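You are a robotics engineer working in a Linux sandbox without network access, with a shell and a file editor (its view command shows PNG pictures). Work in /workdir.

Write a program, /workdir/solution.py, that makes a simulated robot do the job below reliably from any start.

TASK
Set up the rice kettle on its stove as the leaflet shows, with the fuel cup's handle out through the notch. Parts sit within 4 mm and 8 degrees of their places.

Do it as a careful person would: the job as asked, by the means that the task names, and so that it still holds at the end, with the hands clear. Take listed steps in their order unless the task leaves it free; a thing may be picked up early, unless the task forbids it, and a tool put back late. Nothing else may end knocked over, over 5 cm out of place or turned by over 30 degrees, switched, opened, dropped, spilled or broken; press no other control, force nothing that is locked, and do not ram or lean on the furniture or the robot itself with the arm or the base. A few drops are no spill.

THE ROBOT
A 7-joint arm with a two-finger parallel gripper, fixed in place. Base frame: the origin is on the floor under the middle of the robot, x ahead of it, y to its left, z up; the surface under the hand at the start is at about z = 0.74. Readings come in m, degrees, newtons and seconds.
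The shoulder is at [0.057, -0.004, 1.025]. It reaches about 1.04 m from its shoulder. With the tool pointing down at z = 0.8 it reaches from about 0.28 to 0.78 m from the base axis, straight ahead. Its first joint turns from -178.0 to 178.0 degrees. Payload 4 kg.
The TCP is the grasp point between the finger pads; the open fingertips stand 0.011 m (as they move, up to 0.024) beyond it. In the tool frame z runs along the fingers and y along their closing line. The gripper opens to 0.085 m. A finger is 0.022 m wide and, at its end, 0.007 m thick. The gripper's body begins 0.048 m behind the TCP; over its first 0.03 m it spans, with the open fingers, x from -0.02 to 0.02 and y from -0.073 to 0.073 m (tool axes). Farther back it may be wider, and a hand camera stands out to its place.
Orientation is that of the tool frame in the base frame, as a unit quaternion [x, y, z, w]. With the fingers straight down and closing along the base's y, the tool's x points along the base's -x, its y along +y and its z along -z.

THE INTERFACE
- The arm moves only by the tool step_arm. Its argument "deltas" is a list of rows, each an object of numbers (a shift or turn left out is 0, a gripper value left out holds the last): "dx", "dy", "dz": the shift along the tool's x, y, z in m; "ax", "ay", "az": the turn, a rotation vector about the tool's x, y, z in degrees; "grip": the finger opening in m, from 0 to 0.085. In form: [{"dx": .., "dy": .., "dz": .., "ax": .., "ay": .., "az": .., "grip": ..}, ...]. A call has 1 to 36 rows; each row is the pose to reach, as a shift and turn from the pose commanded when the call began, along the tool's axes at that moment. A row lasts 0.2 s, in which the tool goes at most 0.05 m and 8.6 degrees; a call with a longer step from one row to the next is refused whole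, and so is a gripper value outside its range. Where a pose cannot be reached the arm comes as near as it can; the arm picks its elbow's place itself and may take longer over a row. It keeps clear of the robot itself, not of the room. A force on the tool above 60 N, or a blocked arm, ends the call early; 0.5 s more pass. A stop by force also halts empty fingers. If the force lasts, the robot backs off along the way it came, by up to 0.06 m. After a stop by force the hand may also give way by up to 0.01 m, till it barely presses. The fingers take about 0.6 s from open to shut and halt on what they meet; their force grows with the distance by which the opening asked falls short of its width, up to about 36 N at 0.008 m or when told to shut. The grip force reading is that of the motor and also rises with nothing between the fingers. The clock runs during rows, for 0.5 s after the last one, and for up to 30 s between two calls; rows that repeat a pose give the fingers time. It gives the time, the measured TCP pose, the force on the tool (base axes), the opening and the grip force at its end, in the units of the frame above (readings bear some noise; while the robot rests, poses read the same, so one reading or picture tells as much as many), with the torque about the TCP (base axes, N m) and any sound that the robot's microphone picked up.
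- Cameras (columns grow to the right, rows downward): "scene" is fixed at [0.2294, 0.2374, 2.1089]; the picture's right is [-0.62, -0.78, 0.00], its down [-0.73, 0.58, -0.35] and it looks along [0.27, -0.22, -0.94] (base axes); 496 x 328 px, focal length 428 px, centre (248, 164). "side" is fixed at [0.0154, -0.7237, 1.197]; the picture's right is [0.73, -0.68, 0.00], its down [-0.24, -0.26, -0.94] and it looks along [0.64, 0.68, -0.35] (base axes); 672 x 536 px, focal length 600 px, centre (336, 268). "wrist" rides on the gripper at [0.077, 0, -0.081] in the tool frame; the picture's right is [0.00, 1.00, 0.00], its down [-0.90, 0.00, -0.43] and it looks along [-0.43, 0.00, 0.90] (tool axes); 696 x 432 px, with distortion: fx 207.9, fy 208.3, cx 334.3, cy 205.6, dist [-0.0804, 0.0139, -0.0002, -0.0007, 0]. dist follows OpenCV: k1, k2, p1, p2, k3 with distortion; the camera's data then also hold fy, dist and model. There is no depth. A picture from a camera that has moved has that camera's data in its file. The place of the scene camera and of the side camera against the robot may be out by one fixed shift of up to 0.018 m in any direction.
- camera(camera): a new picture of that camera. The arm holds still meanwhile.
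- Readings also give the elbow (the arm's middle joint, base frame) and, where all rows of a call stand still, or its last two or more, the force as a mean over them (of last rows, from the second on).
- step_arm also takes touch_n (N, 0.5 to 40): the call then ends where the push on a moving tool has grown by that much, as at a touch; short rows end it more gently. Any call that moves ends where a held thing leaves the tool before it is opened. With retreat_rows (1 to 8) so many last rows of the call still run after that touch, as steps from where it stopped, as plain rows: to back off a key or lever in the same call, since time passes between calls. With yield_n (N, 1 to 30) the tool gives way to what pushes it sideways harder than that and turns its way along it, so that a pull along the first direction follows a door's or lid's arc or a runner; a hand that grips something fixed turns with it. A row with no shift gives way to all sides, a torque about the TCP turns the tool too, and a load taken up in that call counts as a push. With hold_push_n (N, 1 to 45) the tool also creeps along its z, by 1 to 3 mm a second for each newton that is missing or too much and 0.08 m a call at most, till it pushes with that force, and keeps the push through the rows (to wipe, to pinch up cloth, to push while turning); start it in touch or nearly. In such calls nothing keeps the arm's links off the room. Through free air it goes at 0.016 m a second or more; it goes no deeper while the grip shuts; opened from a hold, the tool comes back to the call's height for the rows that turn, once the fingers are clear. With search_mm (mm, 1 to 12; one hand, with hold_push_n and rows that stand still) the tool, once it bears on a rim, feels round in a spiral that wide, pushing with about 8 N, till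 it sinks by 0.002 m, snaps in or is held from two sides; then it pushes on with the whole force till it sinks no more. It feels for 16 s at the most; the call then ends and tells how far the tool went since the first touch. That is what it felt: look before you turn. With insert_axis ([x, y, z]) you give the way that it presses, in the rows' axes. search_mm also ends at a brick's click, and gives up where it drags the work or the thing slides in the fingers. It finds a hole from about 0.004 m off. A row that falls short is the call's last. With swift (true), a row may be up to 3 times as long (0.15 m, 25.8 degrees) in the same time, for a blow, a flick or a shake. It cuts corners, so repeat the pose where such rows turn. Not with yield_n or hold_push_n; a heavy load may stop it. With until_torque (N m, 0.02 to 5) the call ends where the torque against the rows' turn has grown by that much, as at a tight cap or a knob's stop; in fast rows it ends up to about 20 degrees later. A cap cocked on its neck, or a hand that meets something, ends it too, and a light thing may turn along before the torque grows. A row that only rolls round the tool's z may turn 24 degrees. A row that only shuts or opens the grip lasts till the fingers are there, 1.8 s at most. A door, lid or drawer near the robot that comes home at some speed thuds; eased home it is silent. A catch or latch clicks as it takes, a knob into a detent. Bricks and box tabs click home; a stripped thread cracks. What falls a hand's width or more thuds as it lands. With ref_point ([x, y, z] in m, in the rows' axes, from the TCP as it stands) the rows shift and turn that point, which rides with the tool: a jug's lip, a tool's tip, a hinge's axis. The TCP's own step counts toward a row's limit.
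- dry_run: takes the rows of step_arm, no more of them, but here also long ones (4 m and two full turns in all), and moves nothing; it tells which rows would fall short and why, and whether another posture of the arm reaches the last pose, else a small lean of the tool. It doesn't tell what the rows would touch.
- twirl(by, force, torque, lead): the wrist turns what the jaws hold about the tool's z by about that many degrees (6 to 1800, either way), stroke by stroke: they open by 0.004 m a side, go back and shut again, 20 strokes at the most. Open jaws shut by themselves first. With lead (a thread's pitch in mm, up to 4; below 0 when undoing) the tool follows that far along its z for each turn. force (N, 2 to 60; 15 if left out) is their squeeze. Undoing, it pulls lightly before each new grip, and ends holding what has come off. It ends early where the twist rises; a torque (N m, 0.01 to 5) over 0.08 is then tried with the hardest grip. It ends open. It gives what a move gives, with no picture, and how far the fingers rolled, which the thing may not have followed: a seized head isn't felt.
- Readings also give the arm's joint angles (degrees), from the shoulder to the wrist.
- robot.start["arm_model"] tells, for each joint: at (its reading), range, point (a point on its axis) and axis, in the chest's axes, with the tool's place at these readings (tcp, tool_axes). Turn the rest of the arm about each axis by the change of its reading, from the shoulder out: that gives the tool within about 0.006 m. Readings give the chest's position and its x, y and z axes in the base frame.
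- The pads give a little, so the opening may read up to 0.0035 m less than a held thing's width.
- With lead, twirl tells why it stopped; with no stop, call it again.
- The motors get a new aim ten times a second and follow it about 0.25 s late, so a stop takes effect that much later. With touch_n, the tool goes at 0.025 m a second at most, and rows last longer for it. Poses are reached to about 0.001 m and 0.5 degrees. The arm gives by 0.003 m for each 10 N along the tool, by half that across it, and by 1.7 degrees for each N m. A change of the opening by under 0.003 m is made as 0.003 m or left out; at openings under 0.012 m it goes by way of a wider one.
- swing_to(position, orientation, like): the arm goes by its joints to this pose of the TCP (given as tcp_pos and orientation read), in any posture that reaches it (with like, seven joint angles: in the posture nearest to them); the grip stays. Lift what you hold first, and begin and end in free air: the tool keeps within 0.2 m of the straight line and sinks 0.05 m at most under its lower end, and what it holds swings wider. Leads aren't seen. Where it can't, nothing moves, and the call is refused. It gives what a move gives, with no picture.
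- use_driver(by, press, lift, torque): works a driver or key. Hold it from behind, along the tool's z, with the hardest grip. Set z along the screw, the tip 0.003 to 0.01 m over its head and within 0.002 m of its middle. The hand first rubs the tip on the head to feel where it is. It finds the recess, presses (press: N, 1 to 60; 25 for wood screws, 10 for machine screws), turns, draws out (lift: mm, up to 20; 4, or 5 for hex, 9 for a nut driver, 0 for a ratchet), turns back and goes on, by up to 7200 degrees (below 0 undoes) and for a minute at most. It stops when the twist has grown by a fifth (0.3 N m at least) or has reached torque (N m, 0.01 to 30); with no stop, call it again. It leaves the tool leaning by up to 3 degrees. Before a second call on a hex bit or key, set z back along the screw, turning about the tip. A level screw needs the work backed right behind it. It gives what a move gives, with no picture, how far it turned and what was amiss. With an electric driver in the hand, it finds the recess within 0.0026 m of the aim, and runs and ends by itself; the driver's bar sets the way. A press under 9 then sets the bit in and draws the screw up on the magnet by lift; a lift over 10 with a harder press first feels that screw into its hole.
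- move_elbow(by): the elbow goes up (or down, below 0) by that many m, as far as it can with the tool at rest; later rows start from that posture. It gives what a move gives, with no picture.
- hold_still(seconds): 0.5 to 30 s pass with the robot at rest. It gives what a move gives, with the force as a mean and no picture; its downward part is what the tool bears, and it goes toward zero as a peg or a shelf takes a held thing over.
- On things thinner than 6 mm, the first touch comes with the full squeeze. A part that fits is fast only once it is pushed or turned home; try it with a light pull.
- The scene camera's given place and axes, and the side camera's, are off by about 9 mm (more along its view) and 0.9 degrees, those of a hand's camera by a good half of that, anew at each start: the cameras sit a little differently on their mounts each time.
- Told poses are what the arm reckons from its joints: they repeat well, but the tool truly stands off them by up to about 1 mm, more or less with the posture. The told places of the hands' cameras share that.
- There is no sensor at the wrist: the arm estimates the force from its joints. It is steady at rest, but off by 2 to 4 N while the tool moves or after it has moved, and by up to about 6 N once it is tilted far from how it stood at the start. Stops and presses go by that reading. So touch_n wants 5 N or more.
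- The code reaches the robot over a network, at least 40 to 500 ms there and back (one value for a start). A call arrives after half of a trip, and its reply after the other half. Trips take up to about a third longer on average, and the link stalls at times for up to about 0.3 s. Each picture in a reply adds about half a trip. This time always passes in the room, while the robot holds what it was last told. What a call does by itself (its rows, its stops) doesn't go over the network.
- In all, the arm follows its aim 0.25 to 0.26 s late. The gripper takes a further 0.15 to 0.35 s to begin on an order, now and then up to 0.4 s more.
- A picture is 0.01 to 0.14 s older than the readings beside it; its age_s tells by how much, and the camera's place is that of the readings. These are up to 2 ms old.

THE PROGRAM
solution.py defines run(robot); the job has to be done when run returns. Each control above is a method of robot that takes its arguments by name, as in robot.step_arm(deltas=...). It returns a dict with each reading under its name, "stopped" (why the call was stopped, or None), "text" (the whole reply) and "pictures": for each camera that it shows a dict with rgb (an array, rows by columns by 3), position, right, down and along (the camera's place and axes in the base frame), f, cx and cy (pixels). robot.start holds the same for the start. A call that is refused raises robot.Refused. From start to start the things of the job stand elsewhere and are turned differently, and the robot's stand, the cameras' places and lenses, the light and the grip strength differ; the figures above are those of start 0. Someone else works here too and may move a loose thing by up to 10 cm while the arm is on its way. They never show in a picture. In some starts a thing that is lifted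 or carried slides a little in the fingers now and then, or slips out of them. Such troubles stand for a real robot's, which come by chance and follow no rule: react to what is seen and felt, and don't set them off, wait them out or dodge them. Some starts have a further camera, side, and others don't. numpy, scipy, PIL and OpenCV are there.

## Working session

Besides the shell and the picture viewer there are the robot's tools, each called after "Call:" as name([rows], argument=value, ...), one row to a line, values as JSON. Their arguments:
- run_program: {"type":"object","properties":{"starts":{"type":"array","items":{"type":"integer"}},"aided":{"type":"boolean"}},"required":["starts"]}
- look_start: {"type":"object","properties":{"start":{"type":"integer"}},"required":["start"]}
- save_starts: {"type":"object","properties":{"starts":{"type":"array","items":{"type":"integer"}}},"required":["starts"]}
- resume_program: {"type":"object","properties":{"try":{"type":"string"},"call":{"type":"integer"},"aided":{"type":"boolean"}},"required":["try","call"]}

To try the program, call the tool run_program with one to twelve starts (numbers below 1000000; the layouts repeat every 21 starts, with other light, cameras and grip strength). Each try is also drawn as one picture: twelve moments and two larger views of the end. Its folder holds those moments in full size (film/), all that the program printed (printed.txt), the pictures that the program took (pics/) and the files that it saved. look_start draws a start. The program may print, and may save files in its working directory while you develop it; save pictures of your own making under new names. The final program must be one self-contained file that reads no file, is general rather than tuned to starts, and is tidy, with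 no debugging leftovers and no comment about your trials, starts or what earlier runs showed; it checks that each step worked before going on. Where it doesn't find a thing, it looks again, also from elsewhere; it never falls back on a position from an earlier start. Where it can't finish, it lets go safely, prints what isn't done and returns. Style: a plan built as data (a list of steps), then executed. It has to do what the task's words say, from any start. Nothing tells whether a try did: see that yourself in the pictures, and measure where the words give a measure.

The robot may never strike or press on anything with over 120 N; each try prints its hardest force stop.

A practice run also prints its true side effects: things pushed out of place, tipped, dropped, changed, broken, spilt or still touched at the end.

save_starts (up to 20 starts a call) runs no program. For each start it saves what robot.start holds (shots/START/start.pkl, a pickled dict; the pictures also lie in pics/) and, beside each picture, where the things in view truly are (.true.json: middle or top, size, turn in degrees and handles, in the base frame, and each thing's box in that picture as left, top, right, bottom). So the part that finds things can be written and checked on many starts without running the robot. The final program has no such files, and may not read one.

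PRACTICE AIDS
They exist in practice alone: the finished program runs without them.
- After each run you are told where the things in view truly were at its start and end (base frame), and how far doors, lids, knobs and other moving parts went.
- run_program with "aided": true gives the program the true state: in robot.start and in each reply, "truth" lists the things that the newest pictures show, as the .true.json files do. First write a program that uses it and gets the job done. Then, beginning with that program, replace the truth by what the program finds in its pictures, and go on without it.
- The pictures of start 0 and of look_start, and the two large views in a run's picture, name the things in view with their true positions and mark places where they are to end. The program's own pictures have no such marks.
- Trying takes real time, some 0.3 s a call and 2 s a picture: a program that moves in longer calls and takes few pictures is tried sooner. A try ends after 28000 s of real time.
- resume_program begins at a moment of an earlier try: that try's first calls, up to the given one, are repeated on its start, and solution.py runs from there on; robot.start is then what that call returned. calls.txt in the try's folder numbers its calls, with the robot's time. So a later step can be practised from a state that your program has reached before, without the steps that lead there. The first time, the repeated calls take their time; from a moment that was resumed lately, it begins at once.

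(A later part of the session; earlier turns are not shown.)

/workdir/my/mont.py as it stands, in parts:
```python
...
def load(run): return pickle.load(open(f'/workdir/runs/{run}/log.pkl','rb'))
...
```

```bash
cd /workdir/dev; cat p5_job.py
```

```text
# ------------------------------------------------------------------------------------------ the job

@dataclass
class Step:
    """Set `part` on `base`, its foot `seat` above the base's foot, having lined it up at `hover` above that."""
    part: Part
    base: Part
    seat: float
    hover: float


PLAN = [
    Step(STOVE, SLAB, seat=0.012, hover=0.02),
    Step(CUP, STOVE, seat=0.008, hover=0.085),
    Step(FUEL, CUP, seat=0.008, hover=0.028),
    Step(RING, STOVE, seat=0.072, hover=0.021),
    Step(KETTLE, RING, seat=-0.012, hover=0.043),
    Step(STEAMER, KETTLE, seat=0.034, hover=0.051),
    Step(LID, KETTLE, seat=0.066, hover=0.019),
]

# The leaning leaflet and the goods behind it, in the frame of the leaflet's lower edge.
BACKDROP = [Box((-0.3, -0.4 * z), (-0.22, 0.22), (0, z + 0.04)) for z in np.arange(0, 0.25, 0.04)]
BACKDROP += [Box((-0.3, -0.07), (-0.8, 0.8), (0, 0.22))]

SURVEY = [(0.5, -0.36), (0.5, -0.1), (0.52, 0.16), (0.48, 0.44)]
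SURVEY_Z = 1.06
LOOK_HEIGHT = 0.07
ATTEMPTS = 20


@dataclass
class Grip:
    pinch: Pinch
    hand: Pose  # in the part's frame
    cant: float = 0.0


@dataclass
class Held:
    part: Part
    pose: Pose  # in the tool frame
    width: float


class Job:
    def __init__(self, robot):
        self.arm = Arm(robot)
        self.scene = {}      # the pose of each part that has been found and is not in the hand
        self.stack = [SLAB]  # the parts that are in their places
        self.leaflet = None
        self.held = None

    # -------------------------------------------------------------------------------------- looking

    def detect(self, views, part):
        """The best sighting of an upright part on the table, or None."""
        others, best = without(self.scene, part), (0.0, None)
        for view in views:
            for place in likely_places(view, part, TABLE_Z):
                if self.is_open_table(place, part.radius, others):
                    seen = find_near(view, part, Pose(place), others, 0.005)
                    seen.quality *= colour_match(view, part, seen.pose, others)
                    rank = seen.quality * min(seen.shown, 0.5) / (0.3 + norm(place - view.camera.p))
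                    if seen.sure and rank > best[0]:
                        best = rank, seen
        return best[1]

    def is_open_table(self, place, radius, scene):
        apart = all(norm((pose.p - place)[:2]) > 0.75 * (part.radius + radius) for part, pose in scene.items())
        return apart and self.backdrop_gap(place[None]) > 0.5 * radius

    def backdrop_gap(self, points):
        if self.leaflet is None:
            return 1.0
        local = self.leaflet.inverse(points)
        return min(box.distance(local).min() for box in BACKDROP)

    def survey(self, shift=0.0):
        """Pictures of the whole table from above."""
        hand = self.arm.pose
        stops = SURVEY if hand.p[1] < 0 else SURVEY[::-1]
        yaw = 90 if (roll(hand) < 0) != bool(shift) else 270
        views = []
        for x, y in stops:
            self.travel(into_reach(hand_pose((x + shift, y + shift, SURVEY_Z), yaw)), 0.085)
            views.append(self.arm.look())
        return views

    def take_stock(self):
        """Finds the leaflet and the slab, calibrates the camera on the slab, and finds the other parts."""
        for shift in (0.0, 0.06, -0.06):
            views = self.survey(shift)
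            clearness, self.leaflet = max((find_leaflet(view) for view in views), key=lambda found: found[0])
            slab = self.detect(views, SLAB) if clearness > 0.15 else None
            if slab and self.calibrate_on(slab.pose):
                for part in PARTS[1:]:
                    self.note(part, self.detect(views, part))
                return
        raise Setback("the leaflet or the slab was not found")

    def calibrate_on(self, slab):
        views, out = [], azimuth(slab.p)
        stances = [(-120, 0.0, 0.17, 0), (-40, 0.1, 0.2, 12), (40, -0.1, 0.2, 20), (120, 0.0, 0.17, 0)]
        for turn, aside, height, lean in stances[::1 if roll(self.arm.pose) < 0 else -1]:
            place = slab.p + aside * heading(out + 90) - 0.003 * lean * heading(out) + height * UP
            self.travel(into_reach(hand_pose(place, out + 180 + turn, lean * heading(out - 90))))
            views.append(self.arm.look())
        self.scene[SLAB] = calibrate(views, self.arm.mount, slab)
        return all(judge([view], SLAB, self.scene[SLAB], {}).sure for view in views)

    def note(self, part, sighting):
        if sighting:
            self.scene[part] = sighting.pose
        else:
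            self.scene.pop(part, None)

    def search(self, part):
        """Looks the table over, from other places each time, until the part is found."""
        for shift in (0.0, 0.06, -0.06):
            views = self.survey(shift)
            self.scene = {other: pose for other, pose in self.scene.items() if other in self.stack or self.piled(other)}
            for other in PARTS:
                if other not in self.scene:
                    self.note(other, self.detect(views, other))
            if part in self.scene:
                return
        raise Setback(f"the {part.name} was not found")

    def piled(self, part):
        """Whether the part lies on the slab, in its place or not."""
        return part in self.scene and norm((self.scene[part].p - self.scene[SLAB].p)[:2]) < 0.03

    def look_down_on(self, place, top):
        """A picture with the camera straight over the place."""
        out = azimuth(place)
        self.travel(into_reach(hand_pose(np.r_[(place - 0.06 * heading(out))[:2], top + 0.09], out + 180)), 0.085)
        return self.arm.look()

    def locate(self, part):
        """Measures a loose part from above, following it if it has been moved."""
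        for _ in range(5):
            if part not in self.scene:
                self.search(part)
            before = self.scene[part]
            view = self.look_down_on(before.p, before.p[2] + part.height)
            seen = find_near(view, part, before, self.scene)
            self.note(part, seen if seen.sure and seen.quality > 0.45 else self.detect([view], part))
            if part in self.scene and norm((self.scene[part].p - before.p)[:2]) < 0.015:
                return
        raise Setback(f"the {part.name} could not be measured")

    def refresh(self, view, part):
        """Measures a loose part afresh; False if it is not where it was."""
        guess = best_overlay([view], part, [self.scene[part]], grid(0.003, 0.001), self.scene)
        seen = fit([view], part, guess, self.scene, UNMOVED)
        if seen.sure:
            self.scene[part] = seen.pose
        return seen.sure

    def refresh_stack(self, view, further):
        """Measures the stack afresh, as one body; `further` are parts that may hide some of it."""
        group, scene = {part: self.scene[part] for part in self.stack}, {**self.scene, **further}
        shifts = grid(0.004, 0.001)
        shift = shifts[sum(overlay(view, part, pose, shifts, scene) for part, pose in group.items()).argmax()]
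        group = {part: pose + shift for part, pose in group.items()}
        group = fit_group([view], group, scene, UNMOVED, group[SLAB])
        matches = {part: view.match(part, pose, {**scene, **group}, 1.5) for part, pose in group.items()}
        support = sum(match.support(group[part]) for part, match in matches.items())
        if support < 0.35 * max(sum(len(match.points) for match in matches.values()), 20):
            raise Setback("the stack is not where it was")
        self.scene.update(group)

    def measure_held(self, view):
        held = self.held
        seen = find_in_hand(view, held.part, view.hand @ held.pose)
        if not seen.sure:
            raise Setback(f"the {held.part.name} is not seen in the hand")
        held.pose = view.hand.inverse @ seen.pose
        return seen

    def inspect(self, views):
        """Measures the stack's parts one by one; from the first that is out of its place on, they leave the stack."""
        self.refresh_stack(views[-1], {})
        steps = PLAN[:len(self.stack) - 1]
        for index, step in enumerate(steps):
            seen = find_askew(views, step.part, self.scene[step.part], self.scene)
            if step is not steps[-1] and not (seen.sure and seen.shown > 0.3):
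                continue
            goal = self.goal(step)
            if seen.sure and self.sits(step, seen.pose):
                level = Pose.upright(np.r_[seen.pose.p[:2], goal.p[2]], seen.pose.yaw)
                self.scene[step.part] = fit(views[-1:], step.part, level, self.scene, UNMOVED).pose
            else:
                self.scene[step.part] = seen.pose
                del self.stack[index + 1:]

    def sits(self, step, pose):
        goal, part = self.goal(step), step.part
        turn = wrap(pose.yaw - goal.yaw, part.period) if part.period else 0.0
        return norm((pose.p - goal.p)[:2]) < 0.0035 and abs(pose.p[2] - goal.p[2]) < 0.0025 and pose.tilt < 3 and abs(turn) < 5

    # -------------------------------------------------------------------------------------- moving

    def body(self, opening=None):
        """Points on the hand and on what it holds, in the tool frame."""
        points = hand_points(max(self.arm.opening, opening or 0.0))
        return np.vstack([points, self.held.pose(self.held.part.skin)]) if self.held else points

    def safe_height(self, hand, body):
        """The least height of the hand at which it passes over everything; a held part is kept low."""
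        points = hand(body)
        return hand.p[2] + max(headroom(points, self.scene), TABLE_Z + (0.02 if self.held else 0.11) - points[:, 2].min())

    def travel(self, goal, opening=None):
        """Goes up, across and down to the goal, over the parts and clear of the leaflet."""
        arm, body, start = self.arm, self.body(opening), self.arm.aim
        pacing = dict(pace=0.03, turn=7.0) if self.held else {}
        poses = [start] + arm.path(start, goal, **pacing)
        needs = np.array([self.safe_height(pose, body) for pose in poses])
        needs[[0, -1]] = np.maximum(needs[[0, -1]], [start.p[2], goal.p[2]])
        rows = np.arange(len(poses))
        heights = (needs - 0.02 * np.maximum(np.abs(rows[:, None] - rows) - 1, 0)).max(1)
        poses = [into_reach(at_height(pose, z)) for pose, z in zip(poses, heights)]
        for row in rows[1:-1]:
            for _ in range(min(row, len(poses) - 1 - row, 8)):
                if self.backdrop_gap(poses[row](body)) > 0.01:
                    break
                poses[row] += (-0.01, 0, 0)
        if heights[0] > start.p[2] + 0.002:
            poses[:1] = arm.path(start, poses[0], **pacing)
        self.follow(poses, opening)
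        if not self.held:
            arm.raise_elbow()
        if norm(poses[-1].p - goal.p) > 0.001:
            self.go(goal, **pacing)

    def go(self, goal, opening=None, **pacing):
        self.follow(self.arm.path(self.arm.aim, goal, **pacing), opening)

    def follow(self, poses, opening):
        try:
            self.arm.move(poses, opening)
        finally:
            self.check_hold()

    def check_hold(self):
        held = self.held
        if held and self.arm.opening < held.width - 0.003:
            pose, self.held = self.arm.pose @ held.pose, None
            self.scene[held.part] = Pose.upright(np.r_[pose.p[:2], TABLE_Z], pose.yaw)
            raise Setback(f"the {held.part.name} slipped out of the fingers")

    # -------------------------------------------------------------------------------------- planning

    def goal(self, step):
        base = self.scene[step.base]
        yaw = self.leaflet.yaw if step.part is STOVE else self.scene[STOVE].yaw
        return Pose.upright(base.p + step.seat * UP, yaw)

    @staticmethod
    def alike(part, goal):
        """The poses that look the same as the goal."""
        return [goal @ Pose.upright((0, 0, 0), turn) for turn in np.arange(0, 360, part.period or 15)]

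    def cost(self, hand, opening, scene, rise):
        """How awkward a pose of the hand is; infinite where it cannot be taken."""
        if not (in_reach(hand) and in_reach(hand + rise * UP) and abs(roll(hand)) < 158):
            return np.inf
        points = hand(hand_points(opening))
        gap = min(clearance(points, scene), self.backdrop_gap(points))
        if gap < 0.003:
            return np.inf
        stretch = norm(hand(WRIST) - SHOULDER)
        return (max(0.0, 0.025 - gap) * 200 + max(0.0, abs(roll(hand)) - 130) / 10
                + max(0.0, stretch - 0.66) * 20 + max(0.0, 0.32 - stretch) * 20)

    def obstacles(self, part):
        """What the hand has to keep clear of; the grips themselves are made to fit into the stack."""
        return {other: pose for other, pose in without(self.scene, part).items()
                if not (self.piled(part) and self.piled(other))}

    def plan_direct(self, step, pose):
        """The handiest grip that takes the part at `pose` and also sets it in its place, or None."""
        part, best = step.part, (np.inf, None)
        loose = without(self.scene, part, *self.stack)
        goals = self.alike(part, self.goal(step))
        for pinch in PINCHES[part]:
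            hand = pinch.hand()
            taking = self.cost(pose @ hand, pinch.opening, without(self.scene, part), LOOK_HEIGHT)
            if taking >= best[0]:
                continue
            for goal in sorted(goals, key=lambda g: abs(roll(g @ hand) - roll(pose @ hand))):
                cost = taking + abs(roll(goal @ hand) - roll(pose @ hand)) / 120
                if cost < best[0]:
                    cost += self.cost(goal @ hand, pinch.width + 0.01, loose, max(step.hover + 0.01, 0.04))
                    best = min(best, (cost, (Grip(pinch, hand), goal)), key=lambda option: option[0])
        return best[1]

    def plan_shift(self, part):
        """The handiest grip, upright or leaning, that lifts the part where it stands."""
        pose, best = self.scene[part], (np.inf, None)
        leans = [0, 10, -10, 17, -17, 24, -24, 30, -30, 36, -36]
        cants = [0, 8, -8, 16, -16, 22, -22] if part is LID else [0]
        pinches = PINCHES[part] if self.piled(part) else SHIFTING_PINCHES.get(part, []) + PINCHES[part]
        for lean, cant, pinch in product(leans, cants, pinches):
            cost = abs(lean) / 10 + abs(cant) / 3
            if cost >= best[0] or (cant and pinch.width > 0.02):
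                continue
            hand = pinch.hand(lean, cant)
            cost += self.cost(pose @ hand, pinch.opening, self.obstacles(part), LOOK_HEIGHT)
            if cost < best[0] and part.distance(hand(hand_points(pinch.opening))).min() > 0.0005:
                best = cost, Grip(pinch, hand, cant)
        if best[1] is None:
            raise Setback(f"no grip reaches the {part.name}")
        return best[1]

    def free_spots(self, part, pose):
        """Clear poses on the table within easy reach, the nearest and least obstructed first."""
        others, spots = without(self.scene, part), []
        for shift, turn in product(grid(0.36, 0.03), (0, 45, -45, 90, -90) if part.period else (0,)):
            spot = Pose.upright(np.r_[(pose.p + shift)[:2], TABLE_Z], pose.yaw + turn)
            if not (0.36 < norm((spot.p - BASE_AXIS)[:2]) < 0.64 and spot.p[0] > 0.4 and abs(spot.p[1]) < 0.48):
                continue
            gap = clearance(spot(part.skin[::3]), others)
            if gap > 0.025:
                way = np.vstack([Pose(p, spot.R)(part.skin[::3]) for p in np.linspace(pose.p, spot.p, 8)[2:]])
                spots.append((norm(shift) + 3 * headroom(way, others, 0.008) + 3 * max(0.0, 0.06 - gap)
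                              + abs(turn) / 2000, spot))
        return [spot for _, spot in sorted(spots, key=lambda option: option[0])]

    # -------------------------------------------------------------------------------------- handling

    def reach_for(self, part, grip):
        """Brings the open fingers round the part."""
        arm, pinch = self.arm, grip.pinch
        opening = pinch.width + 0.012 if self.piled(part) else pinch.opening
        self.travel(self.scene[part] @ grip.hand + LOOK_HEIGHT * UP, opening)
        if not self.refresh(arm.look(), part):
            raise Setback(f"the {part.name} has been moved")
        hand = self.scene[part] @ grip.hand
        self.go(hand + (part.height - pinch.point[2] + 0.012) * UP, pace=0.02)
        if arm.feel_toward(hand, 0.005, 8.0) and arm.pose.p[2] > hand.p[2] + 0.003:
            raise Setback(f"the fingers met something on the way to the {part.name}")

    def pick(self, part, grip):
        """Takes the part and lifts it a little."""
        arm, width = self.arm, grip.pinch.width
        self.reach_for(part, grip)
        opening = arm.opening
        arm.grip(0.0)
        if abs(arm.opening - width) > 0.004:
            arm.grip(opening)
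            raise Setback(f"the fingers did not close on the {part.name}")
        self.held = Held(part, arm.pose.inverse @ self.scene.pop(part), min(arm.opening, width))
        self.go(arm.aim + 0.02 * UP, pace=0.008)
        self.measure_held(arm.look())

    def drag(self, step, grip):
        """Slides a part that is too far off for a square grip nearer, with the open fingers astride it."""
        part = step.part
        pose, others = self.scene[part], without(self.scene, part)
        ways = [length * heading(azimuth(pose.p) + 180 + turn)
                for length, turn in product(np.arange(0.03, 0.2, 0.02), (0, 20, -20))]
        ways = [way for way in ways
                if all(clearance((pose + share * way)(part.skin), others) > 0.008 for share in (0.3, 0.6, 1.0))]
        if not ways:
            raise Setback(f"there is no room to slide the {part.name}")
        way = next((way for way in ways if self.plan_direct(step, pose + 0.8 * way)), ways[-1])
        self.reach_for(part, grip)
        self.go(self.arm.aim + way, pace=0.008)
        self.scene[part] += way
        self.go(self.arm.aim + -0.04 * self.arm.aim.R[:, 2], pace=0.012)

    def release(self):
        """Opens the jaws a little and draws them straight up."""
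        arm, held = self.arm, self.held
        self.scene[held.part], self.held = arm.pose @ held.pose, None
        arm.grip(max(held.width + 0.008, 0.018))
        self.go(into_reach(arm.aim + 0.04 * UP), pace=0.012)
        self.go(into_reach(arm.aim + 0.04 * UP), max(held.width + 0.02, 0.05), pace=0.02)

    def set_down(self, fits=lambda spot: True):
        """Sets the held part on the nearest free spot of the table that fits."""
        arm, held = self.arm, self.held
        for spot in self.free_spots(held.part, arm.pose @ held.pose):
            hand = spot @ held.pose.inverse
            if self.cost(hand, held.width + 0.02, self.scene, 0.08) < 3 and fits(spot):
                self.travel(hand + 0.018 * UP)
                arm.feel_toward(hand + -0.003 * UP, 0.002, 6.0)
                self.check_hold()
                self.release()
                self.scene[held.part] = spot
                return
        raise Setback(f"there is no room for the {held.part.name}")

    def seat(self, step, turn):
        """Lines the held part up over its place and lowers it until it sits at the right depth."""
        arm, held, part = self.arm, self.held, step.part

        def placing():
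            goal = self.goal(step)
            return Pose.upright(goal.p, goal.yaw + turn) @ held.pose.inverse

        aside = 0.13 * heading(bearing((arm.pose @ held.pose).p - self.scene[SLAB].p))
        for _ in range(4):
            beside = placing() + aside + step.hover * UP
            self.travel(into_reach(at_height(beside, max(beside.p[2], self.safe_height(beside, self.body())))))
            view = arm.look()
            before = self.measure_held(view)
            self.refresh_stack(view, {part: before.pose})
            self.travel(placing() + step.hover * UP)
            view = arm.look()
            seen = fit([view], part, view.hand @ held.pose, {}, IN_HAND / 4)
            if seen.quality < 0.6 * before.quality:
                continue
            held.pose = view.hand.inverse @ seen.pose
            self.refresh_stack(view, {part: seen.pose})
            hand = placing()
            self.go(hand + (step.hover - 0.005) * UP, pace=0.004, turn=3.0)
            if not arm.feel_toward(hand + 0.009 * UP, 0.004, 7.0):
                arm.feel_toward(hand + -0.002 * UP, 0.0015, 7.0)
            self.check_hold()
            if arm.pose.p[2] < hand.p[2] + 0.0035:
                return
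            self.go(hand + step.hover * UP, pace=0.01)
        raise Setback(f"the {part.name} did not sink into its place")

    def look_at_stack(self):
        top = max(pose.p[2] + part.height for part, pose in self.scene.items() if self.piled(part))
        return [self.arm.look(), self.look_down_on(self.scene[SLAB].p, top)]

    def advance(self, step):
        """Takes the next action that brings the step's part toward its place."""
        part = step.part
        if self.held:
            return self.set_down()
        strays = [later.part for later in PLAN if self.piled(later.part) and later.part not in self.stack]
        if strays:
            self.pick(strays[-1], self.plan_shift(strays[-1]))
            self.set_down()
            self.look_down_on(self.scene[SLAB].p + (0, 0.08, 0), TABLE_Z + 0.14)
            return self.inspect(self.look_at_stack())
        self.locate(part)
        plan = self.plan_direct(step, self.scene[part])
        if plan is None:
            grip = self.plan_shift(part)
            if grip.cant:
                return self.drag(step, grip)
            self.pick(part, grip)
            return self.set_down(lambda spot: self.plan_direct(step, spot))
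        self.pick(part, plan[0])
        self.seat(step, plan[1].yaw - self.goal(step).yaw)
        self.release()
        self.stack.append(part)
        self.inspect(self.look_at_stack())

    def carry_out(self, plan):
        for _ in range(ATTEMPTS):
            steps = [step for step in plan if step.part not in self.stack]
            if not steps:
                return
            try:
                self.advance(steps[0])
            except Setback as setback:
                print(f"Setback: {setback}.")
        raise Setback("too many attempts")


def run(robot):
    job = Job(robot)
    try:
        job.take_stock()
        job.carry_out(PLAN)
    except Setback as setback:
        print(f"Stopped: {setback}. Not in place:", ", ".join(s.part.name for s in PLAN if s.part not in job.stack))
    else:
        print("The rice kettle is set up.")
```

```bash
cd /workdir; cat my/tr.sh my/sh.py my/calls.py my/slides.py my/moved.py my/lib.py; ls runs/013_start11 runs/013_start11/pics | head -40; cat runs/013_start11/trace.txt | head -40
```

```text
#!/bin/bash
# tr.sh run from to
awk -v a=${2:-0} -v b=${3:-9999} '$1>=a && $1<=b' /workdir/runs/$1/trace.txt | sed -e 's/the force on the tool changed by as much as was asked.*\] *\(0\.[0-9]* \[\)/touch \1/' -e 's/; the commanded pose now lies on the row.s line, as far along as the tool got//' -e 's/the force on the tool changed by as much as was asked/touch/' -e 's/ \+/ /g' | cut -c1-160
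# usage: sh.py run cols scale box idx...   draws truth (green) and the program's belief (red) 
import sys
from lib import *
BY={p.name:p for p in PARTS}
def belief(l):
    sc={BY[n]:Pose(*q) for n,q in l['scene'].items()}
    v=mkview(l,Pose(*l['mount']))
    if l['held']: sc[BY[l['held'][0]]]=v.hand@Pose(*l['held'][1])
    return v,sc
if __name__=='__main__':
    run,cols,sc,box=sys.argv[1],int(sys.argv[2]),int(sys.argv[3]),sys.argv[4]
    box=tuple(map(int,box.split(','))) if ',' in box else None
    L=load(run); ims=[]; labs=[]
    for a in sys.argv[5:]:
        raw=a.endswith('r'); l=L[int(a.rstrip('r'))]; v,s=belief(l)
        ims.append(draw(v,{} if raw else s,sc,box=box)); labs.append(a)
    mont(ims,'o.png',cols,labels=labs)
import pickle,sys
C=pickle.load(open(f'/workdir/runs/{sys.argv[1]}/calls.pkl','rb'))
for c in C:
    if int(sys.argv[2])<=c[0]<=int(sys.argv[3]): r=c[3]; print(c[0],c[1],c[2],r['time'],r['tcp_pos'],r['orientation'],r['width'],'F',r['wrist_force'],'T',r['ft_torque'],[round(a) for a in r['joint angles']],(r['stopped'] or '')[:18])
import sys,os
from lib import *
for run in sorted(sum((glob.glob(f'/workdir/runs/{p}*') for p in sys.argv[1:]),[])):
    run=os.path.basename(run); L=load(run); prev=None
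    for i,l in enumerate(L):
        if not l['held']: prev=None; continue
        t=[t for t in l['truth'] or [] if NAMES.get(t['name'].split()[-1]) and NAMES[t['name'].split()[-1]].name==l['held'][0]]
        if not t: print(run,i,'not in view',l['held'][0]); continue
        t=t[0]; s=l['last']; H=Pose(s['tcp_pos'],Rotation.from_quat(s['orientation']).as_matrix())
        c=H.inverse(np.array(t['centre'])); cur=(c,t.get('tilt',0),wrap(t['yaw']-yaw_and_lean(H)[0]))
        if prev is None:
            part=[p for p in PARTS if p.name==l['held'][0]][0]
            e=Pose(*l['held'][1])(np.array([0.035*(part is CUP),0,part.height/2])); 
            if norm(c-e)>0.0035: print(run,i,l['tag'],'first',((c-e)*1e3).round(1),'tilt',cur[1],'w',s['width'])
        elif norm(c-prev[0])>0.003 or abs(wrap(cur[2]-prev[2]))>3: print(run,i,l['tag'],((c-prev[0])*1e3).round(1),'tilt',prev[1],cur[1],'yaw',round(wrap(cur[2]-prev[2])),'w',s['width'])
        prev=cur
import sys,os
from lib import *
for run in sorted(sum((glob.glob(f'/workdir/runs/{p}*') for p in sys.argv[1:]),[])):
    run=os.path.basename(run); last={}
    for i,l in enumerate(load(run)):
        for t in l['truth'] or []:
            n=t['name'].split()[-1]; c=np.array(t['centre'])
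            if n in last and norm(c-last[n][0])>0.008 and NAMES.get(n) and not (l['held'] and l['held'][0]==NAMES[n].name) and not last[n][2]: print(run,i,l['tag'],n,(c-last[n][0]).round(3),round(wrap(t['yaw']-last[n][1])),'tilt',t.get('tilt'))
            if t.get('tilt',0)>12 and NAMES.get(n) and not l['held'] and not (n in last and last[n][3]>12): print(run,i,l['tag'],'TILT',n,c,t['tilt'])
            last[n]=c,t['yaw'],bool(l['held'] and NAMES.get(n) and l['held'][0]==NAMES[n].name),t.get('tilt',0)
import glob,pickle,json
exec(''.join(open(f).read() for f in sorted(glob.glob('/workdir/dev/p[1-9]_*.py'))))
from mont import *
NAMES={'slab':SLAB,'stove':STOVE,'cup':CUP,'block':FUEL,'ring':RING,'kettle':KETTLE,'insert':STEAMER,'lid':LID}
def tposes(truth):
    out={}
    for t in truth or []:
        p=NAMES.get(t['name'].split()[-1])
        if p is None: continue
        c=np.array(t['centre']); c[2]=t['foot_top_z'][0]; yaw=t['yaw']-90
        if p is CUP: c=c-0.035*heading(yaw)
        out[p]=Pose.upright(c,yaw)
    return out
def mkview(l,mount):
    s=l['last']; return View(l['pic'],Pose(s['tcp_pos'],Rotation.from_quat(s['orientation']).as_matrix()),s['width'],mount)
def draw(v,scene,sc=2,only=None,box=None):
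    im=cv2.resize(v.rgb[:,:,::-1].clip(0,255).astype(np.uint8),None,fx=sc,fy=sc,interpolation=cv2.INTER_CUBIC)
    cs,_=cv2.findContours(cv2.resize(v.free,None,fx=sc,fy=sc).astype(np.uint8),cv2.RETR_LIST,cv2.CHAIN_APPROX_SIMPLE); cv2.drawContours(im,cs,-1,(255,0,255),1)
    for p,pose in scene.items():
        if only and p not in only: continue
        P=pose(p.points); ok=v.sees(P,scene,own=p)
        for u in v.project(P[ok]): cv2.circle(im,tuple(int(round(16*((x+.5)*sc-.5))) for x in u),12,(0,255,0),-1,cv2.LINE_AA,4)
    if box: im=im[box[1]*sc:box[3]*sc,box[0]*sc:box[2]*sc]
    return im.copy()
def shot(s):
    d=pickle.load(open(f'/workdir/shots/{s}/start.pkl','rb')); T=[]
    for f in glob.glob(f'/workdir/shots/{s}/pics/*.true.json'): T+=json.load(open(f))['things']
    return dict(pic=d['pictures']['wrist'],last=d,truth=T,tag=str(s))
runs/013_start11:
calls.pkl
calls.txt
film
film.png
log.pkl
pics
printed.txt
solution.py
trace.txt

runs/013_start11/pics:
000_scene.json
000_scene.png
000_side.json
000_side.png
000_wrist.json
000_wrist.png
005_wrist.json
005_wrist.png
009_wrist.json
009_wrist.png
013_wrist.json
013_wrist.png
  4    10s   pic 0 take_stock/survey
  7    15s   pic 1 take_stock/survey
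 10    19s   pic 2 take_stock/survey
 11    22s   # out of reach, approached as far as the arm can: row 6 (row 6: joint 1 at its end (1 is at the shoulder); short by 0.02 m and 0.0 degrees) [0.5025, 0.2826, 0.9908] 0.0853 [1.0, -0.4, -0.1]
 11    22s SETBACK survey the arm did not reach its pose
 11    22s cpu 0
```

View /workdir/start0/pics/000_side.png

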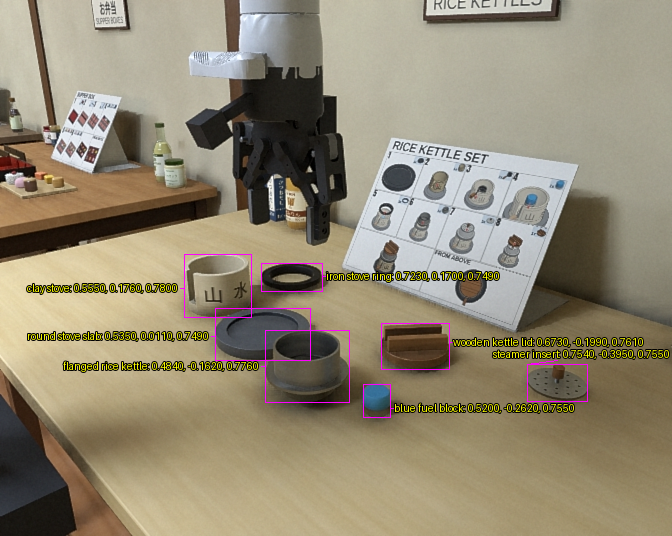

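View /workdir/my/leaf0.png

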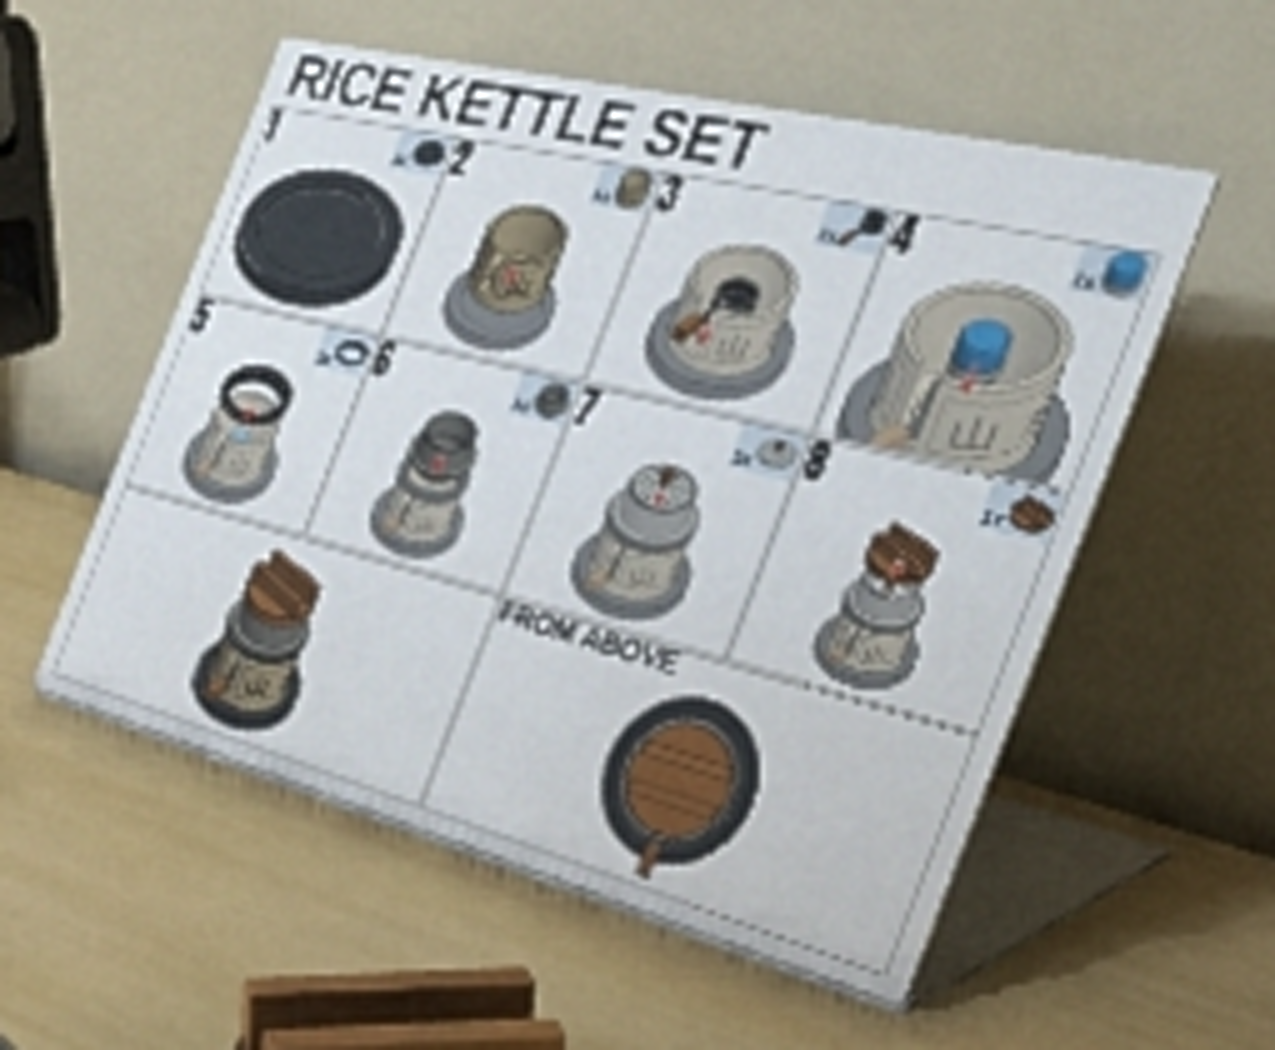

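```bash
cd /workdir; python3 - <<'E'
import pickle,numpy as np
for s in range(20):
    d=pickle.load(open(f'shots/{s}/start.pkl','rb'))
    print(s,np.round(d['tcp_pos'],3),np.round(d['orientation'],2),[round(a) for a in d['joint angles']],np.round(d['elbow'],2),np.round(d['chest position'],3))
d=pickle.load(open(f'shots/11/start.pkl','rb')); print(d['arm_model'])
E
cat runs/013_start11/calls.txt; python3 my/calls.py 013_start11 0 20 | cut -c1-220
```

```text
0 [ 0.372 -0.27   1.033] [0. 1. 0. 0.] [-34, 15, 10, 91, -3, 74, -136] [ 0.15 -0.07  1.43] [-0.    -0.     1.025]
1 [ 0.502 -0.21   1.019] [0. 1. 0. 0.] [-3, 28, 36, 79, -17, 78, -140] [ 0.26 -0.02  1.39] [0.    0.    1.025]
2 [0.39  0.288 1.01 ] [ 0.  1.  0. -0.] [35, 20, -8, 89, 3, 71, 136] [0.18 0.08 1.42] [-0.    -0.     1.025]
3 [ 0.53  -0.118  1.006] [-0.  1.  0.  0.] [13, 30, 44, 82, -21, 77, -148] [0.27 0.04 1.39] [-0.    -0.     1.025]
4 [ 0.384 -0.353  1.021] [-0.  1.  0.  0.] [-36, 25, 18, 80, -8, 76, -126] [ 0.2  -0.11  1.41] [ 0.    -0.     1.025]
5 [0.486 0.175 1.   ] [0. 1. 0. 0.] [-4, 28, -41, 85, 19, 74, 141] [ 0.26 -0.02  1.4 ] [-0.    -0.     1.025]
6 [0.493 0.064 1.023] [-0.  1.  0.  0.] [-26, 28, -54, 87, 23, 77, 151] [ 0.23 -0.09  1.4 ] [ 0.    -0.     1.025]
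7 [0.347 0.301 1.053] [ 0.  1.  0. -0.] [46, 15, 0, 88, 0, 77, 134] [0.14 0.08 1.43] [0.    0.    1.025]
8 [ 0.525 -0.139  1.015] [0. 1. 0. 0.] [9, 29, 43, 80, -20, 78, -146] [0.27 0.03 1.39] [0.    0.    1.025]
9 [0.304 0.328 0.981] [ 0.  1.  0. -0.] [49, 18, -5, 98, 2, 65, 125] [0.15 0.09 1.43] [-0.    -0.     1.025]
10 [0.38  0.353 1.03 ] [-0.  1.  0.  0.] [52, 24, 8, 79, -3, 77, 135] [0.17 0.13 1.41] [-0.     0.     1.025]
11 [ 0.481 -0.045  1.068] [0. 1. 0. 0.] [125, -45, 83, 86, 45, 98, 143] [ 0.24 -0.24  1.33] [0.    0.    1.025]
12 [ 0.454 -0.115  1.081] [-0.  1.  0. -0.] [6, 14, 29, 85, -7, 83, -156] [0.17 0.   1.43] [ 0.    -0.     1.025]
13 [0.331 0.318 1.073] [ 0.  1. -0.  0.] [49, 15, 0, 84, 0, 81, 131] [0.14 0.08 1.43] [ 0.    -0.     1.025]
14 [ 0.542 -0.042  1.004] [0. 1. 0. 0.] [22, 30, 44, 82, -21, 76, -157] [0.26 0.07 1.39] [0.    0.    1.025]
15 [ 0.5   -0.214  1.05 ] [0. 1. 0. 0.] [-5, 27, 34, 74, -15, 83, -142] [ 0.25 -0.02  1.4 ] [0.    0.    1.025]
16 [0.539 0.076 0.988] [-0.  1.  0.  0.] [-22, 37, -55, 82, 30, 77, 146] [ 0.29 -0.1   1.36] [-0.    -0.     1.025]
17 [0.448 0.102 1.089] [-0.  1.  0.  0.] [-31, 26, -71, 83, 24, 88, 141] [ 0.21 -0.1   1.41] [ 0.    -0.     1.025]
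18 [ 0.514 -0.176  1.046] [ 0.  1.  0. -0.] [0, 27, 35, 76, -15, 82, -146] [ 0.25 -0.01  1.4 ] [-0.    -0.     1.025]
19 [ 0.535 -0.092  1.014] [0. 1. 0. 0.] [14, 29, 42, 81, -19, 78, -152] [0.26 0.04 1.39] [0.    0.    1.025]
{'at': [124.56, -44.9, 82.59, 85.63, 45.03, 98.22, 143.13], 'range': [[-175.0, 175.0], [-126.0, 126.0], [-175.0, 175.0], [2.0, 145.0], [-175.0, 175.0], [-117.0, 117.0], [-175.0, 175.0]], 'point': [[0.06, 0.0, -0.1284], [0.0644, 0.003, 0.0], [0.1539, -0.1156, 0.149], [0.235, -0.2347, 0.3025], [0.397, -0.1082, 0.3371], [0.4809, -0.0454, 0.3524], [0.4811, -0.045, 0.185]], 'axis': [[0.0, 0.0, 1.0], [-0.8235, -0.5673, 0.0], [-0.4005, 0.5813, -0.7083], [-0.5047, 0.5052, 0.7], [-0.7931, -0.5917, -0.1447], [-0.598, 0.8015, 0.0001], [-0.0014, -0.0011, 1.0]], 'slides': [False, False, False, False, False, False, False], 'tcp': [0.4813, -0.0449, 0.0429], 'tool_axes': [[-1.0, 0.0025, -0.0014], [0.0025, 1.0, 0.0011], [0.0014, 0.0011, -1.0]]}
1 7.8 s step_arm
2 9.0 s step_arm
3 10.3 s move_elbow
4 10.4 s camera
5 13.3 s step_arm
6 15.0 s move_elbow
7 15.1 s camera
8 18.0 s step_arm
9 19.1 s move_elbow
10 19.2 s camera
11 21.7 s step_arm
1 step_arm {} 7.8 [0.4994, -0.3486, 1.0406] [0.762, -0.647, -0.001, 0.001] 0.0853 F [-1.2, -1.8, -1.1] T [0.34, -0.12, 0.05] [124, -38, 148, 58, 20, 89, -52] 
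2 step_arm {} 9.0 [0.4996, -0.3603, 1.0604] [-0.706, 0.708, -0.001, -0.001] 0.0853 F [-0.2, -0.7, 0.2] T [0.22, 0.1, 0.04] [125, -39, 149, 52, 19, 93, -60] 
3 move_elbow {'by': 0.4} 10.3 [0.4997, -0.3603, 1.0606] [-0.706, 0.708, -0.001, -0.002] 0.0853 F [-2.3, -0.1, 0.5] T [0.02, -0.29, 0.05] [130, -38, 162, 52, 11, 92, -55] 
5 step_arm {} 13.3 [0.4999, -0.0996, 1.0612] [-0.706, 0.708, -0.001, -0.001] 0.0853 F [-0.3, 0.1, 1.3] T [-0.01, -0.14, -0.04] [140, -22, 144, 81, 13, 81, -86] 
6 move_elbow {'by': 0.4} 15.0 [0.5, -0.0997, 1.0608] [-0.706, 0.708, -0.001, 0.0] 0.0853 F [0.6, -0.7, -0.7] T [0.1, 0.15, 0.1] [155, -20, 166, 80, 5, 80, -78] 
8 step_arm {} 18.0 [0.5185, 0.1603, 1.0608] [0.709, -0.705, -0.002, -0.001] 0.0853 F [-0.2, 0.6, -0.1] T [-0.01, -0.17, 0.12] [167, -31, 128, 74, 24, 86, -126] 
9 move_elbow {'by': 0.4} 19.1 [0.5184, 0.16, 1.061] [0.709, -0.705, -0.002, -0.001] 0.0853 F [-0.7, -0.5, 1.2] T [0.16, -0.09, 0.01] [170, -29, 134, 74, 20, 85, -123] 
11 step_arm {} 21.7 [0.5025, 0.2826, 0.9908] [-0.706, 0.708, 0.0, 0.004] 0.0853 F [1.0, -0.4, -0.1] T [0.1, 0.12, 0.2] [175, -55, 94, 76, 56, 94, -161] 
```

```bash
cd /workdir/runs; grep -h " held " 013_*/trace.txt | awk '{for(i=1;i<=NF;i++) if($i=="w") print $(i+1)}' | sort -n | uniq -c | awk '{printf "%s:%s ",$2,$1}'; echo; grep -h SETBACK 008*/trace.txt 012*/trace.txt 013*/trace.txt | cut -c11- | sort | uniq -c | sort -rn; tail -qn1 013*/trace.txt; ../my/tr.sh 013_start18 | grep -v pic | head -90
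```

```text
0.004:1 0.0044:6 0.0045:2 0.0048:4 0.0051:8 0.0053:2 0.0073:3 0.0075:2 0.0088:8 0.0089:4 0.0092:2 0.012:2 0.0139:4 0.014:8 0.0141:12 0.0155:4 0.0156:4 0.0157:1 0.0159:6 0.016:7 0.0161:1 0.0172:4 0.0173:9 0.0175:3 0.0176:4 0.0352:2 0.0353:3 0.0355:2 0.0356:8 0.0357:2 0.036:3 0.0465:1 0.0479:2 0.048:11 0.0481:7 
     10  SETBACK search the fuel cup was not found
      3  SETBACK seat the steamer did not sink into its place
      2  SETBACK seat the stack is not where it was
      2  SETBACK seat the kettle did not sink into its place
      2  SETBACK refresh_stack the stack is not where it was
      2  SETBACK pick the fuel cup slipped out of the fingers
      2  SETBACK pick the fingers did not close on the fuel cup
      2  SETBACK measure_held the steamer is not seen in the hand
      2  SETBACK inspect the fuel cup does not sit in its place
      1  SETBACK survey the arm did not reach its pose
      1  SETBACK set_down the lid slipped out of the fingers
      1  SETBACK seat the steamer slipped out of the fingers
      1  SETBACK seat the ring slipped out of the fingers
      1  SETBACK seat the fuel block slipped out of the fingers
      1  SETBACK seat the fuel block did not sink into its place
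      1  SETBACK pick the fingers did not close on the ring
      1  SETBACK pick the fingers did not close on the fuel block
      1  SETBACK pick the arm did not reach its pose
      1  SETBACK measure_held the stove is not seen in the hand
      1  SETBACK measure_held the lid is not seen in the hand
 11    22s cpu 0
239   518s cpu 29
213   366s cpu 27
226   399s cpu 28
216   408s cpu 28
222   361s cpu 27
235   406s cpu 28
304   548s cpu 32
230   393s cpu 31
244   465s cpu 32
 19 38s mount [-2.32 4.1 -1.41] [-0.36 0.38 0.18] leaflet [0.8550 -0.0100 0.7400 y-179.0 t0.0]
 19 38s slab [0.4320 -0.1845 0.7396 y-6.9 t0.0]
 19 38s fuel block [0.5836 -0.2669 0.7400 y0.0 t0.0]
 19 38s lid [0.7269 -0.2778 0.7400 y85.5 t0.0]
 19 38s ring [0.5657 0.3131 0.7400 y-6.2 t0.0]
 19 38s fuel cup [0.4821 -0.0257 0.7400 y-6.4 t0.0]
 19 38s kettle [0.7618 -0.0145 0.7400 y-0.1 t0.0]
 19 38s stove [0.6320 0.1247 0.7400 y-4.5 t0.0]
 19 38s steamer [0.8206 -0.3987 0.7400 y-0.0 t0.0]
 21 52s locate stove [0.6323 0.1242 0.7400 y-4.3 t0.0] err [-0.7 0.2 -0. ] 0.7 q0.58 s0.63
 24 60s refresh True stove [0.6323 0.1247 0.7400 y-4.4 t0.0] err [-0.7 0.7 -0. ] 0.6 q0.67 s0.53
 29 68s held [-0.8 0.6 0.7] [-0.2 -0.4 -0.2] q0.65 w 0.0088 err [0.2 0.2 0.3] 0.6
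 31 75s held [0.2 0. 0.1] [ 0. 0.3 -0. ] q0.56 w 0.0088 err [0.1 0.1 0.9] 0.3
 31 75s stack [ 0.47 -0.85 0. ] err [-0.6 -0.3 -0.4]
 34 80s stack [-0.04 0.35 0. ] err [-0.6 0.1 -0.4]
 37 85s seated stove [ 0.3 0.3 -0.1] [-1.2, -0.1, -0.5]
 44 96s stack [-0.67 0.64 -0.01] err [-1. 1. -0.5] 1.1
 44 96s sits stove True [ 0.5 0.2 -0.6] tilt 0.2 turn 0.4 q0.61 s0.62 err [-0.7 0.9 -1. ] 1.4
 47 100s locate fuel cup [0.4816 -0.0273 0.7400 y-5.7 t0.0] err [-0.6 0. -0. ] 0.3 q0.78 s0.56
 50 106s refresh True fuel cup [0.4813 -0.0277 0.7400 y-5.8 t0.0] err [-0.9 -0.3 -0. ] 0.2 q0.62 s0.84
 55 113s held [ -1.2 0.1 -10.8] [ 0. -10.5 -0.1] q0.69 w 0.0141 err [-1.9 0.2 11.5] 0.1
 58 120s # stopped in row 5: touch 0.0141 [0.5, -0.2, -1.2]
 64 130s locate fuel cup [0.4867 -0.0234 0.7400 y41.9 t0.0] err [ 0.7 1. 13. ] -0.1 q0.60 s0.71
 68 140s refresh True fuel cup [0.4860 -0.0233 0.7400 y42.0 t0.0] err [-0. 1.2 13. ] 0.0 q0.61 s0.71
 73 148s held [ 1. 0.1 -2.1] [-0.1 1.2 0.3] q0.78 w 0.0141 err [-0.8 0.8 14.3] -0.3
 75 154s held [-0. 0.2 6. ] [-0. -0.9 0.2] q0.80 w 0.0141 err [-0.7 0.2 7.7] -0.8
 75 154s stack [ 0.46 -0.2 -0.03] err [-0.5 0.5 -0.4] 1.7
 78 158s stack [ 0.13 0.13 -0.01] err [-0.3 0.6 -0.4] 1.6
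 81 167s # stopped in row 8: touch 0.0141 [-0.3, 0.1, 1.0]
 81 167s seated fuel cup [-0.5 -0.1 2.9] [-0.3, 0.1, 1.0]
 88 177s stack [-0.71 -0.16 -0.01] err [-2.5 0.2 2.4] -0.6
 88 177s sits stove True [ 1.1 -0. -0.8] tilt 0.5 turn -1.2 q0.53 s0.58 err [-0.3 0.4 -1.2] -0.2
 88 177s sits fuel cup False [ 4. -0.8 9.9] tilt 10.0 turn 3.3 q0.51 s0.68 err [ 2.1 -0.8 9.5] 1.2
 91 183s refresh True fuel cup [0.4337 -0.1849 0.7695 y-176.7 t10.0] err [-0.3 -0.1 9.5] 1.3 q0.45 s0.55
 96 190s held [-2.8 0.1 13.5] [-0. -7.2 0.3] q0.53 w 0.0141 err [-1.6 -2.7 0.8] -0.5
108 212s stack [ 0.16 0.07 -0.01] err [-0.7 0.3 -0.4] 0.2
108 212s sits stove True [ 0.7 0.4 -0.9] tilt 0.4 turn 0.3 q0.56 s0.68 err [-0.5 0.9 -1.3] 1.3
112 218s locate fuel cup [0.5536 0.0838 0.7400 y-176.3 t0.0] err [-0.4 -0.7 -0. ] -0.3 q0.79 s0.71
115 223s refresh True fuel cup [0.5536 0.0839 0.7400 y-176.3 t0.0] err [-0.4 -0.5 -0. ] -0.3 q0.77 s0.71
120 231s held [-0. 0.1 1.3] [ 0. -0.5 0. ] q0.89 w 0.0141 err [-0.5 -0.2 -1.5] -0.3
122 234s held [0.4 0.1 0.4] [ 0. -0.1 0.1] q0.88 w 0.0141 err [ 0.1 0.2 -0.4] 0.2
122 234s stack [ 0.37 -0.19 -0.02] err [-0.1 0.2 -0.4] 1.6
127 241s held [-2.7 0. 8. ] [ 0. -6.5 0. ] q0.86 w 0.0141 err [-1.6 -0.2 1.1] 0.3
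127 241s stack [-0.27 -0.19 -0.02] err [-0.4 -0. -0.5] 1.6
130 246s stack [-0.19 0.67 -0.01] err [-0.6 0.6 -0.5] 1.1
133 254s # stopped in row 9: touch 0.0141 [-0.9, 0.2, 0.4]
133 254s seated fuel cup [ 0.3 -0.9 -0. ] [-0.9, 0.2, 0.4]
139 263s stack [ 0.1 0.1 -0.01] err [-0.2 0.2 -0.5] -0.6
139 263s sits stove True [ 0.8 -1.1 -0.7] tilt 0.6 turn -1.4 q0.53 s0.61 err [-0.5 -0.2 -1.2] -0.4
139 263s sits fuel cup True [ 0.5 -0.2 0.9] tilt 0.3 turn 1.3 q0.52 s0.58 err [0. 0.8 0.4] 0.1
141 266s locate fuel block [0.5839 -0.2683 0.7400 y-0.0 t0.0] err [-1.1 0.7 0. ] q0.87 s0.43
145 274s refresh True fuel block [0.5843 -0.2679 0.7400 y-0.0 t0.0] err [-0.7 1.1 -0. ] q0.63 s0.69
150 281s held [-0.3 -0.4 0.8] [0.2 0.3 0. ] q0.50 w 0.0355 err [-0.6 0.7 -1. ]
152 283s held [-0.3 0.4 0.2] [-0.2 0.2 -0. ] q0.54 w 0.0355 err [-0.8 0.7 -0.8]
152 283s stack [-1.09 -0.06 0.01] err [-1.3 1. -0.5] -0.4
155 288s stack [ 1.56 -0.23 -0. ] err [ 0.2 0.7 -0.5] -0.4
158 294s seated fuel block [ 0.6 -0.1 -0.4] [0.5, 0.1, 4.0]
164 304s stack [-0.59 0.11 -0.01] err [-0.7 0.4 -0.8]
164 304s sits stove True [ 0.8 -0.5 -0.3] tilt 0.2 turn -0.9 q0.59 s0.59 err [-0.5 0.3 -0.8] 0.1
164 304s sits fuel cup True [ 0.4 0.1 -0.1] tilt 0.2 turn 1.1 q0.63 s0.53 err [-0.3 0.8 -0.6] 0.2
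164 304s sits fuel block True [1. 0.2 0.3] tilt 0.8 turn 0.0 q0.81 s0.54 err [-0.2 0.6 -0.1]
167 310s locate ring [0.5658 0.3124 0.7400 y-0.4 t0.0] err [-0.2 0.4 -0. ] q0.72 s0.71
171 317s refresh True ring [0.5660 0.3124 0.7400 y-0.4 t0.0] err [-0. 0.4 -0. ] q0.71 s0.63
176 324s held [0.4 0.8 0.4] [-0.7 -0.5 0.2] q0.80 w 0.0176 err [-0.6 -0.5 2.4]
178 329s held [-0.9 0.3 0.9] [-1. -0.3 -0.4] q0.83 w 0.0176 err [-0.5 -0.6 1.3]
178 329s stack [ 0.16 -0.79 0.01] err [-0.3 -0.3 -0.5]
181 334s stack [-0.5 1. 0.01] err [-0.8 0.8 -0.5]
184 340s seated ring [-0.2 0.1 0.5] [-0.1, 0.2, 3.3]
190 349s stack [-0.13 0.09 -0.03] err [-0.4 0.7 0. ]
190 349s sits fuel cup True [ 0.9 -0. 0.1] tilt 0.2 turn 1.0 q0.58 s0.50 err [-0.3 1. -0.4] 0.2
190 349s sits fuel block True [ 1. -0.1 0.7] tilt 0.5 turn 0.0 q0.80 s0.54 err [-0.3 0.5 0.2]
190 349s sits ring True [-0.3 0.2 0.1] tilt 0.6 turn -0.0 q0.79 s0.68 err [-0.5 0.8 -0.4]
192 354s locate kettle [0.7617 -0.0158 0.7400 y0.2 t0.0] err [-0.3 0.2 -0. ] q0.64 s0.96
195 360s refresh True kettle [0.7618 -0.0150 0.7400 y0.2 t0.0] err [-0.2 1. -0. ] q0.71 s0.74
200 368s held [-0.7 0.4 -0.2] [-0. -0. 0.3] q0.65 w 0.0048 err [-0.2 0.2 0.5]
202 372s held [ 0.4 -0.4 0. ] [ 0.2 -0. -0.2] q0.71 w 0.0048 err [-0.2 0.3 1.4]
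202 372s stack [ 1.35 -0.53 -0. ] err [ 0.8 0.2 -0.5]
205 376s stack [-0.61 0.07 0. ] err [ 0.2 0.3 -0.5]
208 383s # stopped in row 9: touch 0.0048 [-0.2, -0.1, -1.7]
208 383s seated kettle [-0. 0.1 0.8] [-0.2, -0.1, -1.7]
214 393s stack [-0.41 0.04 -0.02] err [-0.2 0.4 0.3]
214 393s sits kettle True [ 0.5 -0.4 0. ] tilt 0.3 turn 0.0 q0.66 s0.87 err [ 0.3 -0.1 -0.5]
216 398s locate steamer [0.8191 -0.4002 0.7400 y-0.1 t0.0] err [-3.9 0.8 0. ] q0.52 s0.34
219 402s refresh True steamer [0.8219 -0.3996 0.7400 y-0.1 t0.0] err [-1.1 1.4 0. ] q0.63 s0.72
224 410s held [0.7 0.3 0.4] [-0.1 -0.1 -0.1] q0.73 w 0.0157 err [-1. 0.2 0.3]
227 418s # stopped in row 12: touch 0.0157 [-0.1, -0.4, 0.9]
233 428s locate steamer [0.5833 -0.3704 0.7400 y3.5 t0.0] err [-0.7 0.6 -0. ] q0.69 s1.00
236 433s refresh True steamer [0.5829 -0.3704 0.7400 y3.5 t0.0] err [-1.1 0.6 -0. ] q0.69 s1.00
241 440s held [ 0.5 0.7 -0.3] [-0.9 -0.5 0. ] q0.63 w 0.016 err [-0.2 0.3 0.7]
243 443s held [-0.1 0.2 -0.3] [0.2 0.3 0. ] q0.72 w 0.016 err [-0.3 0.4 2.2]
```

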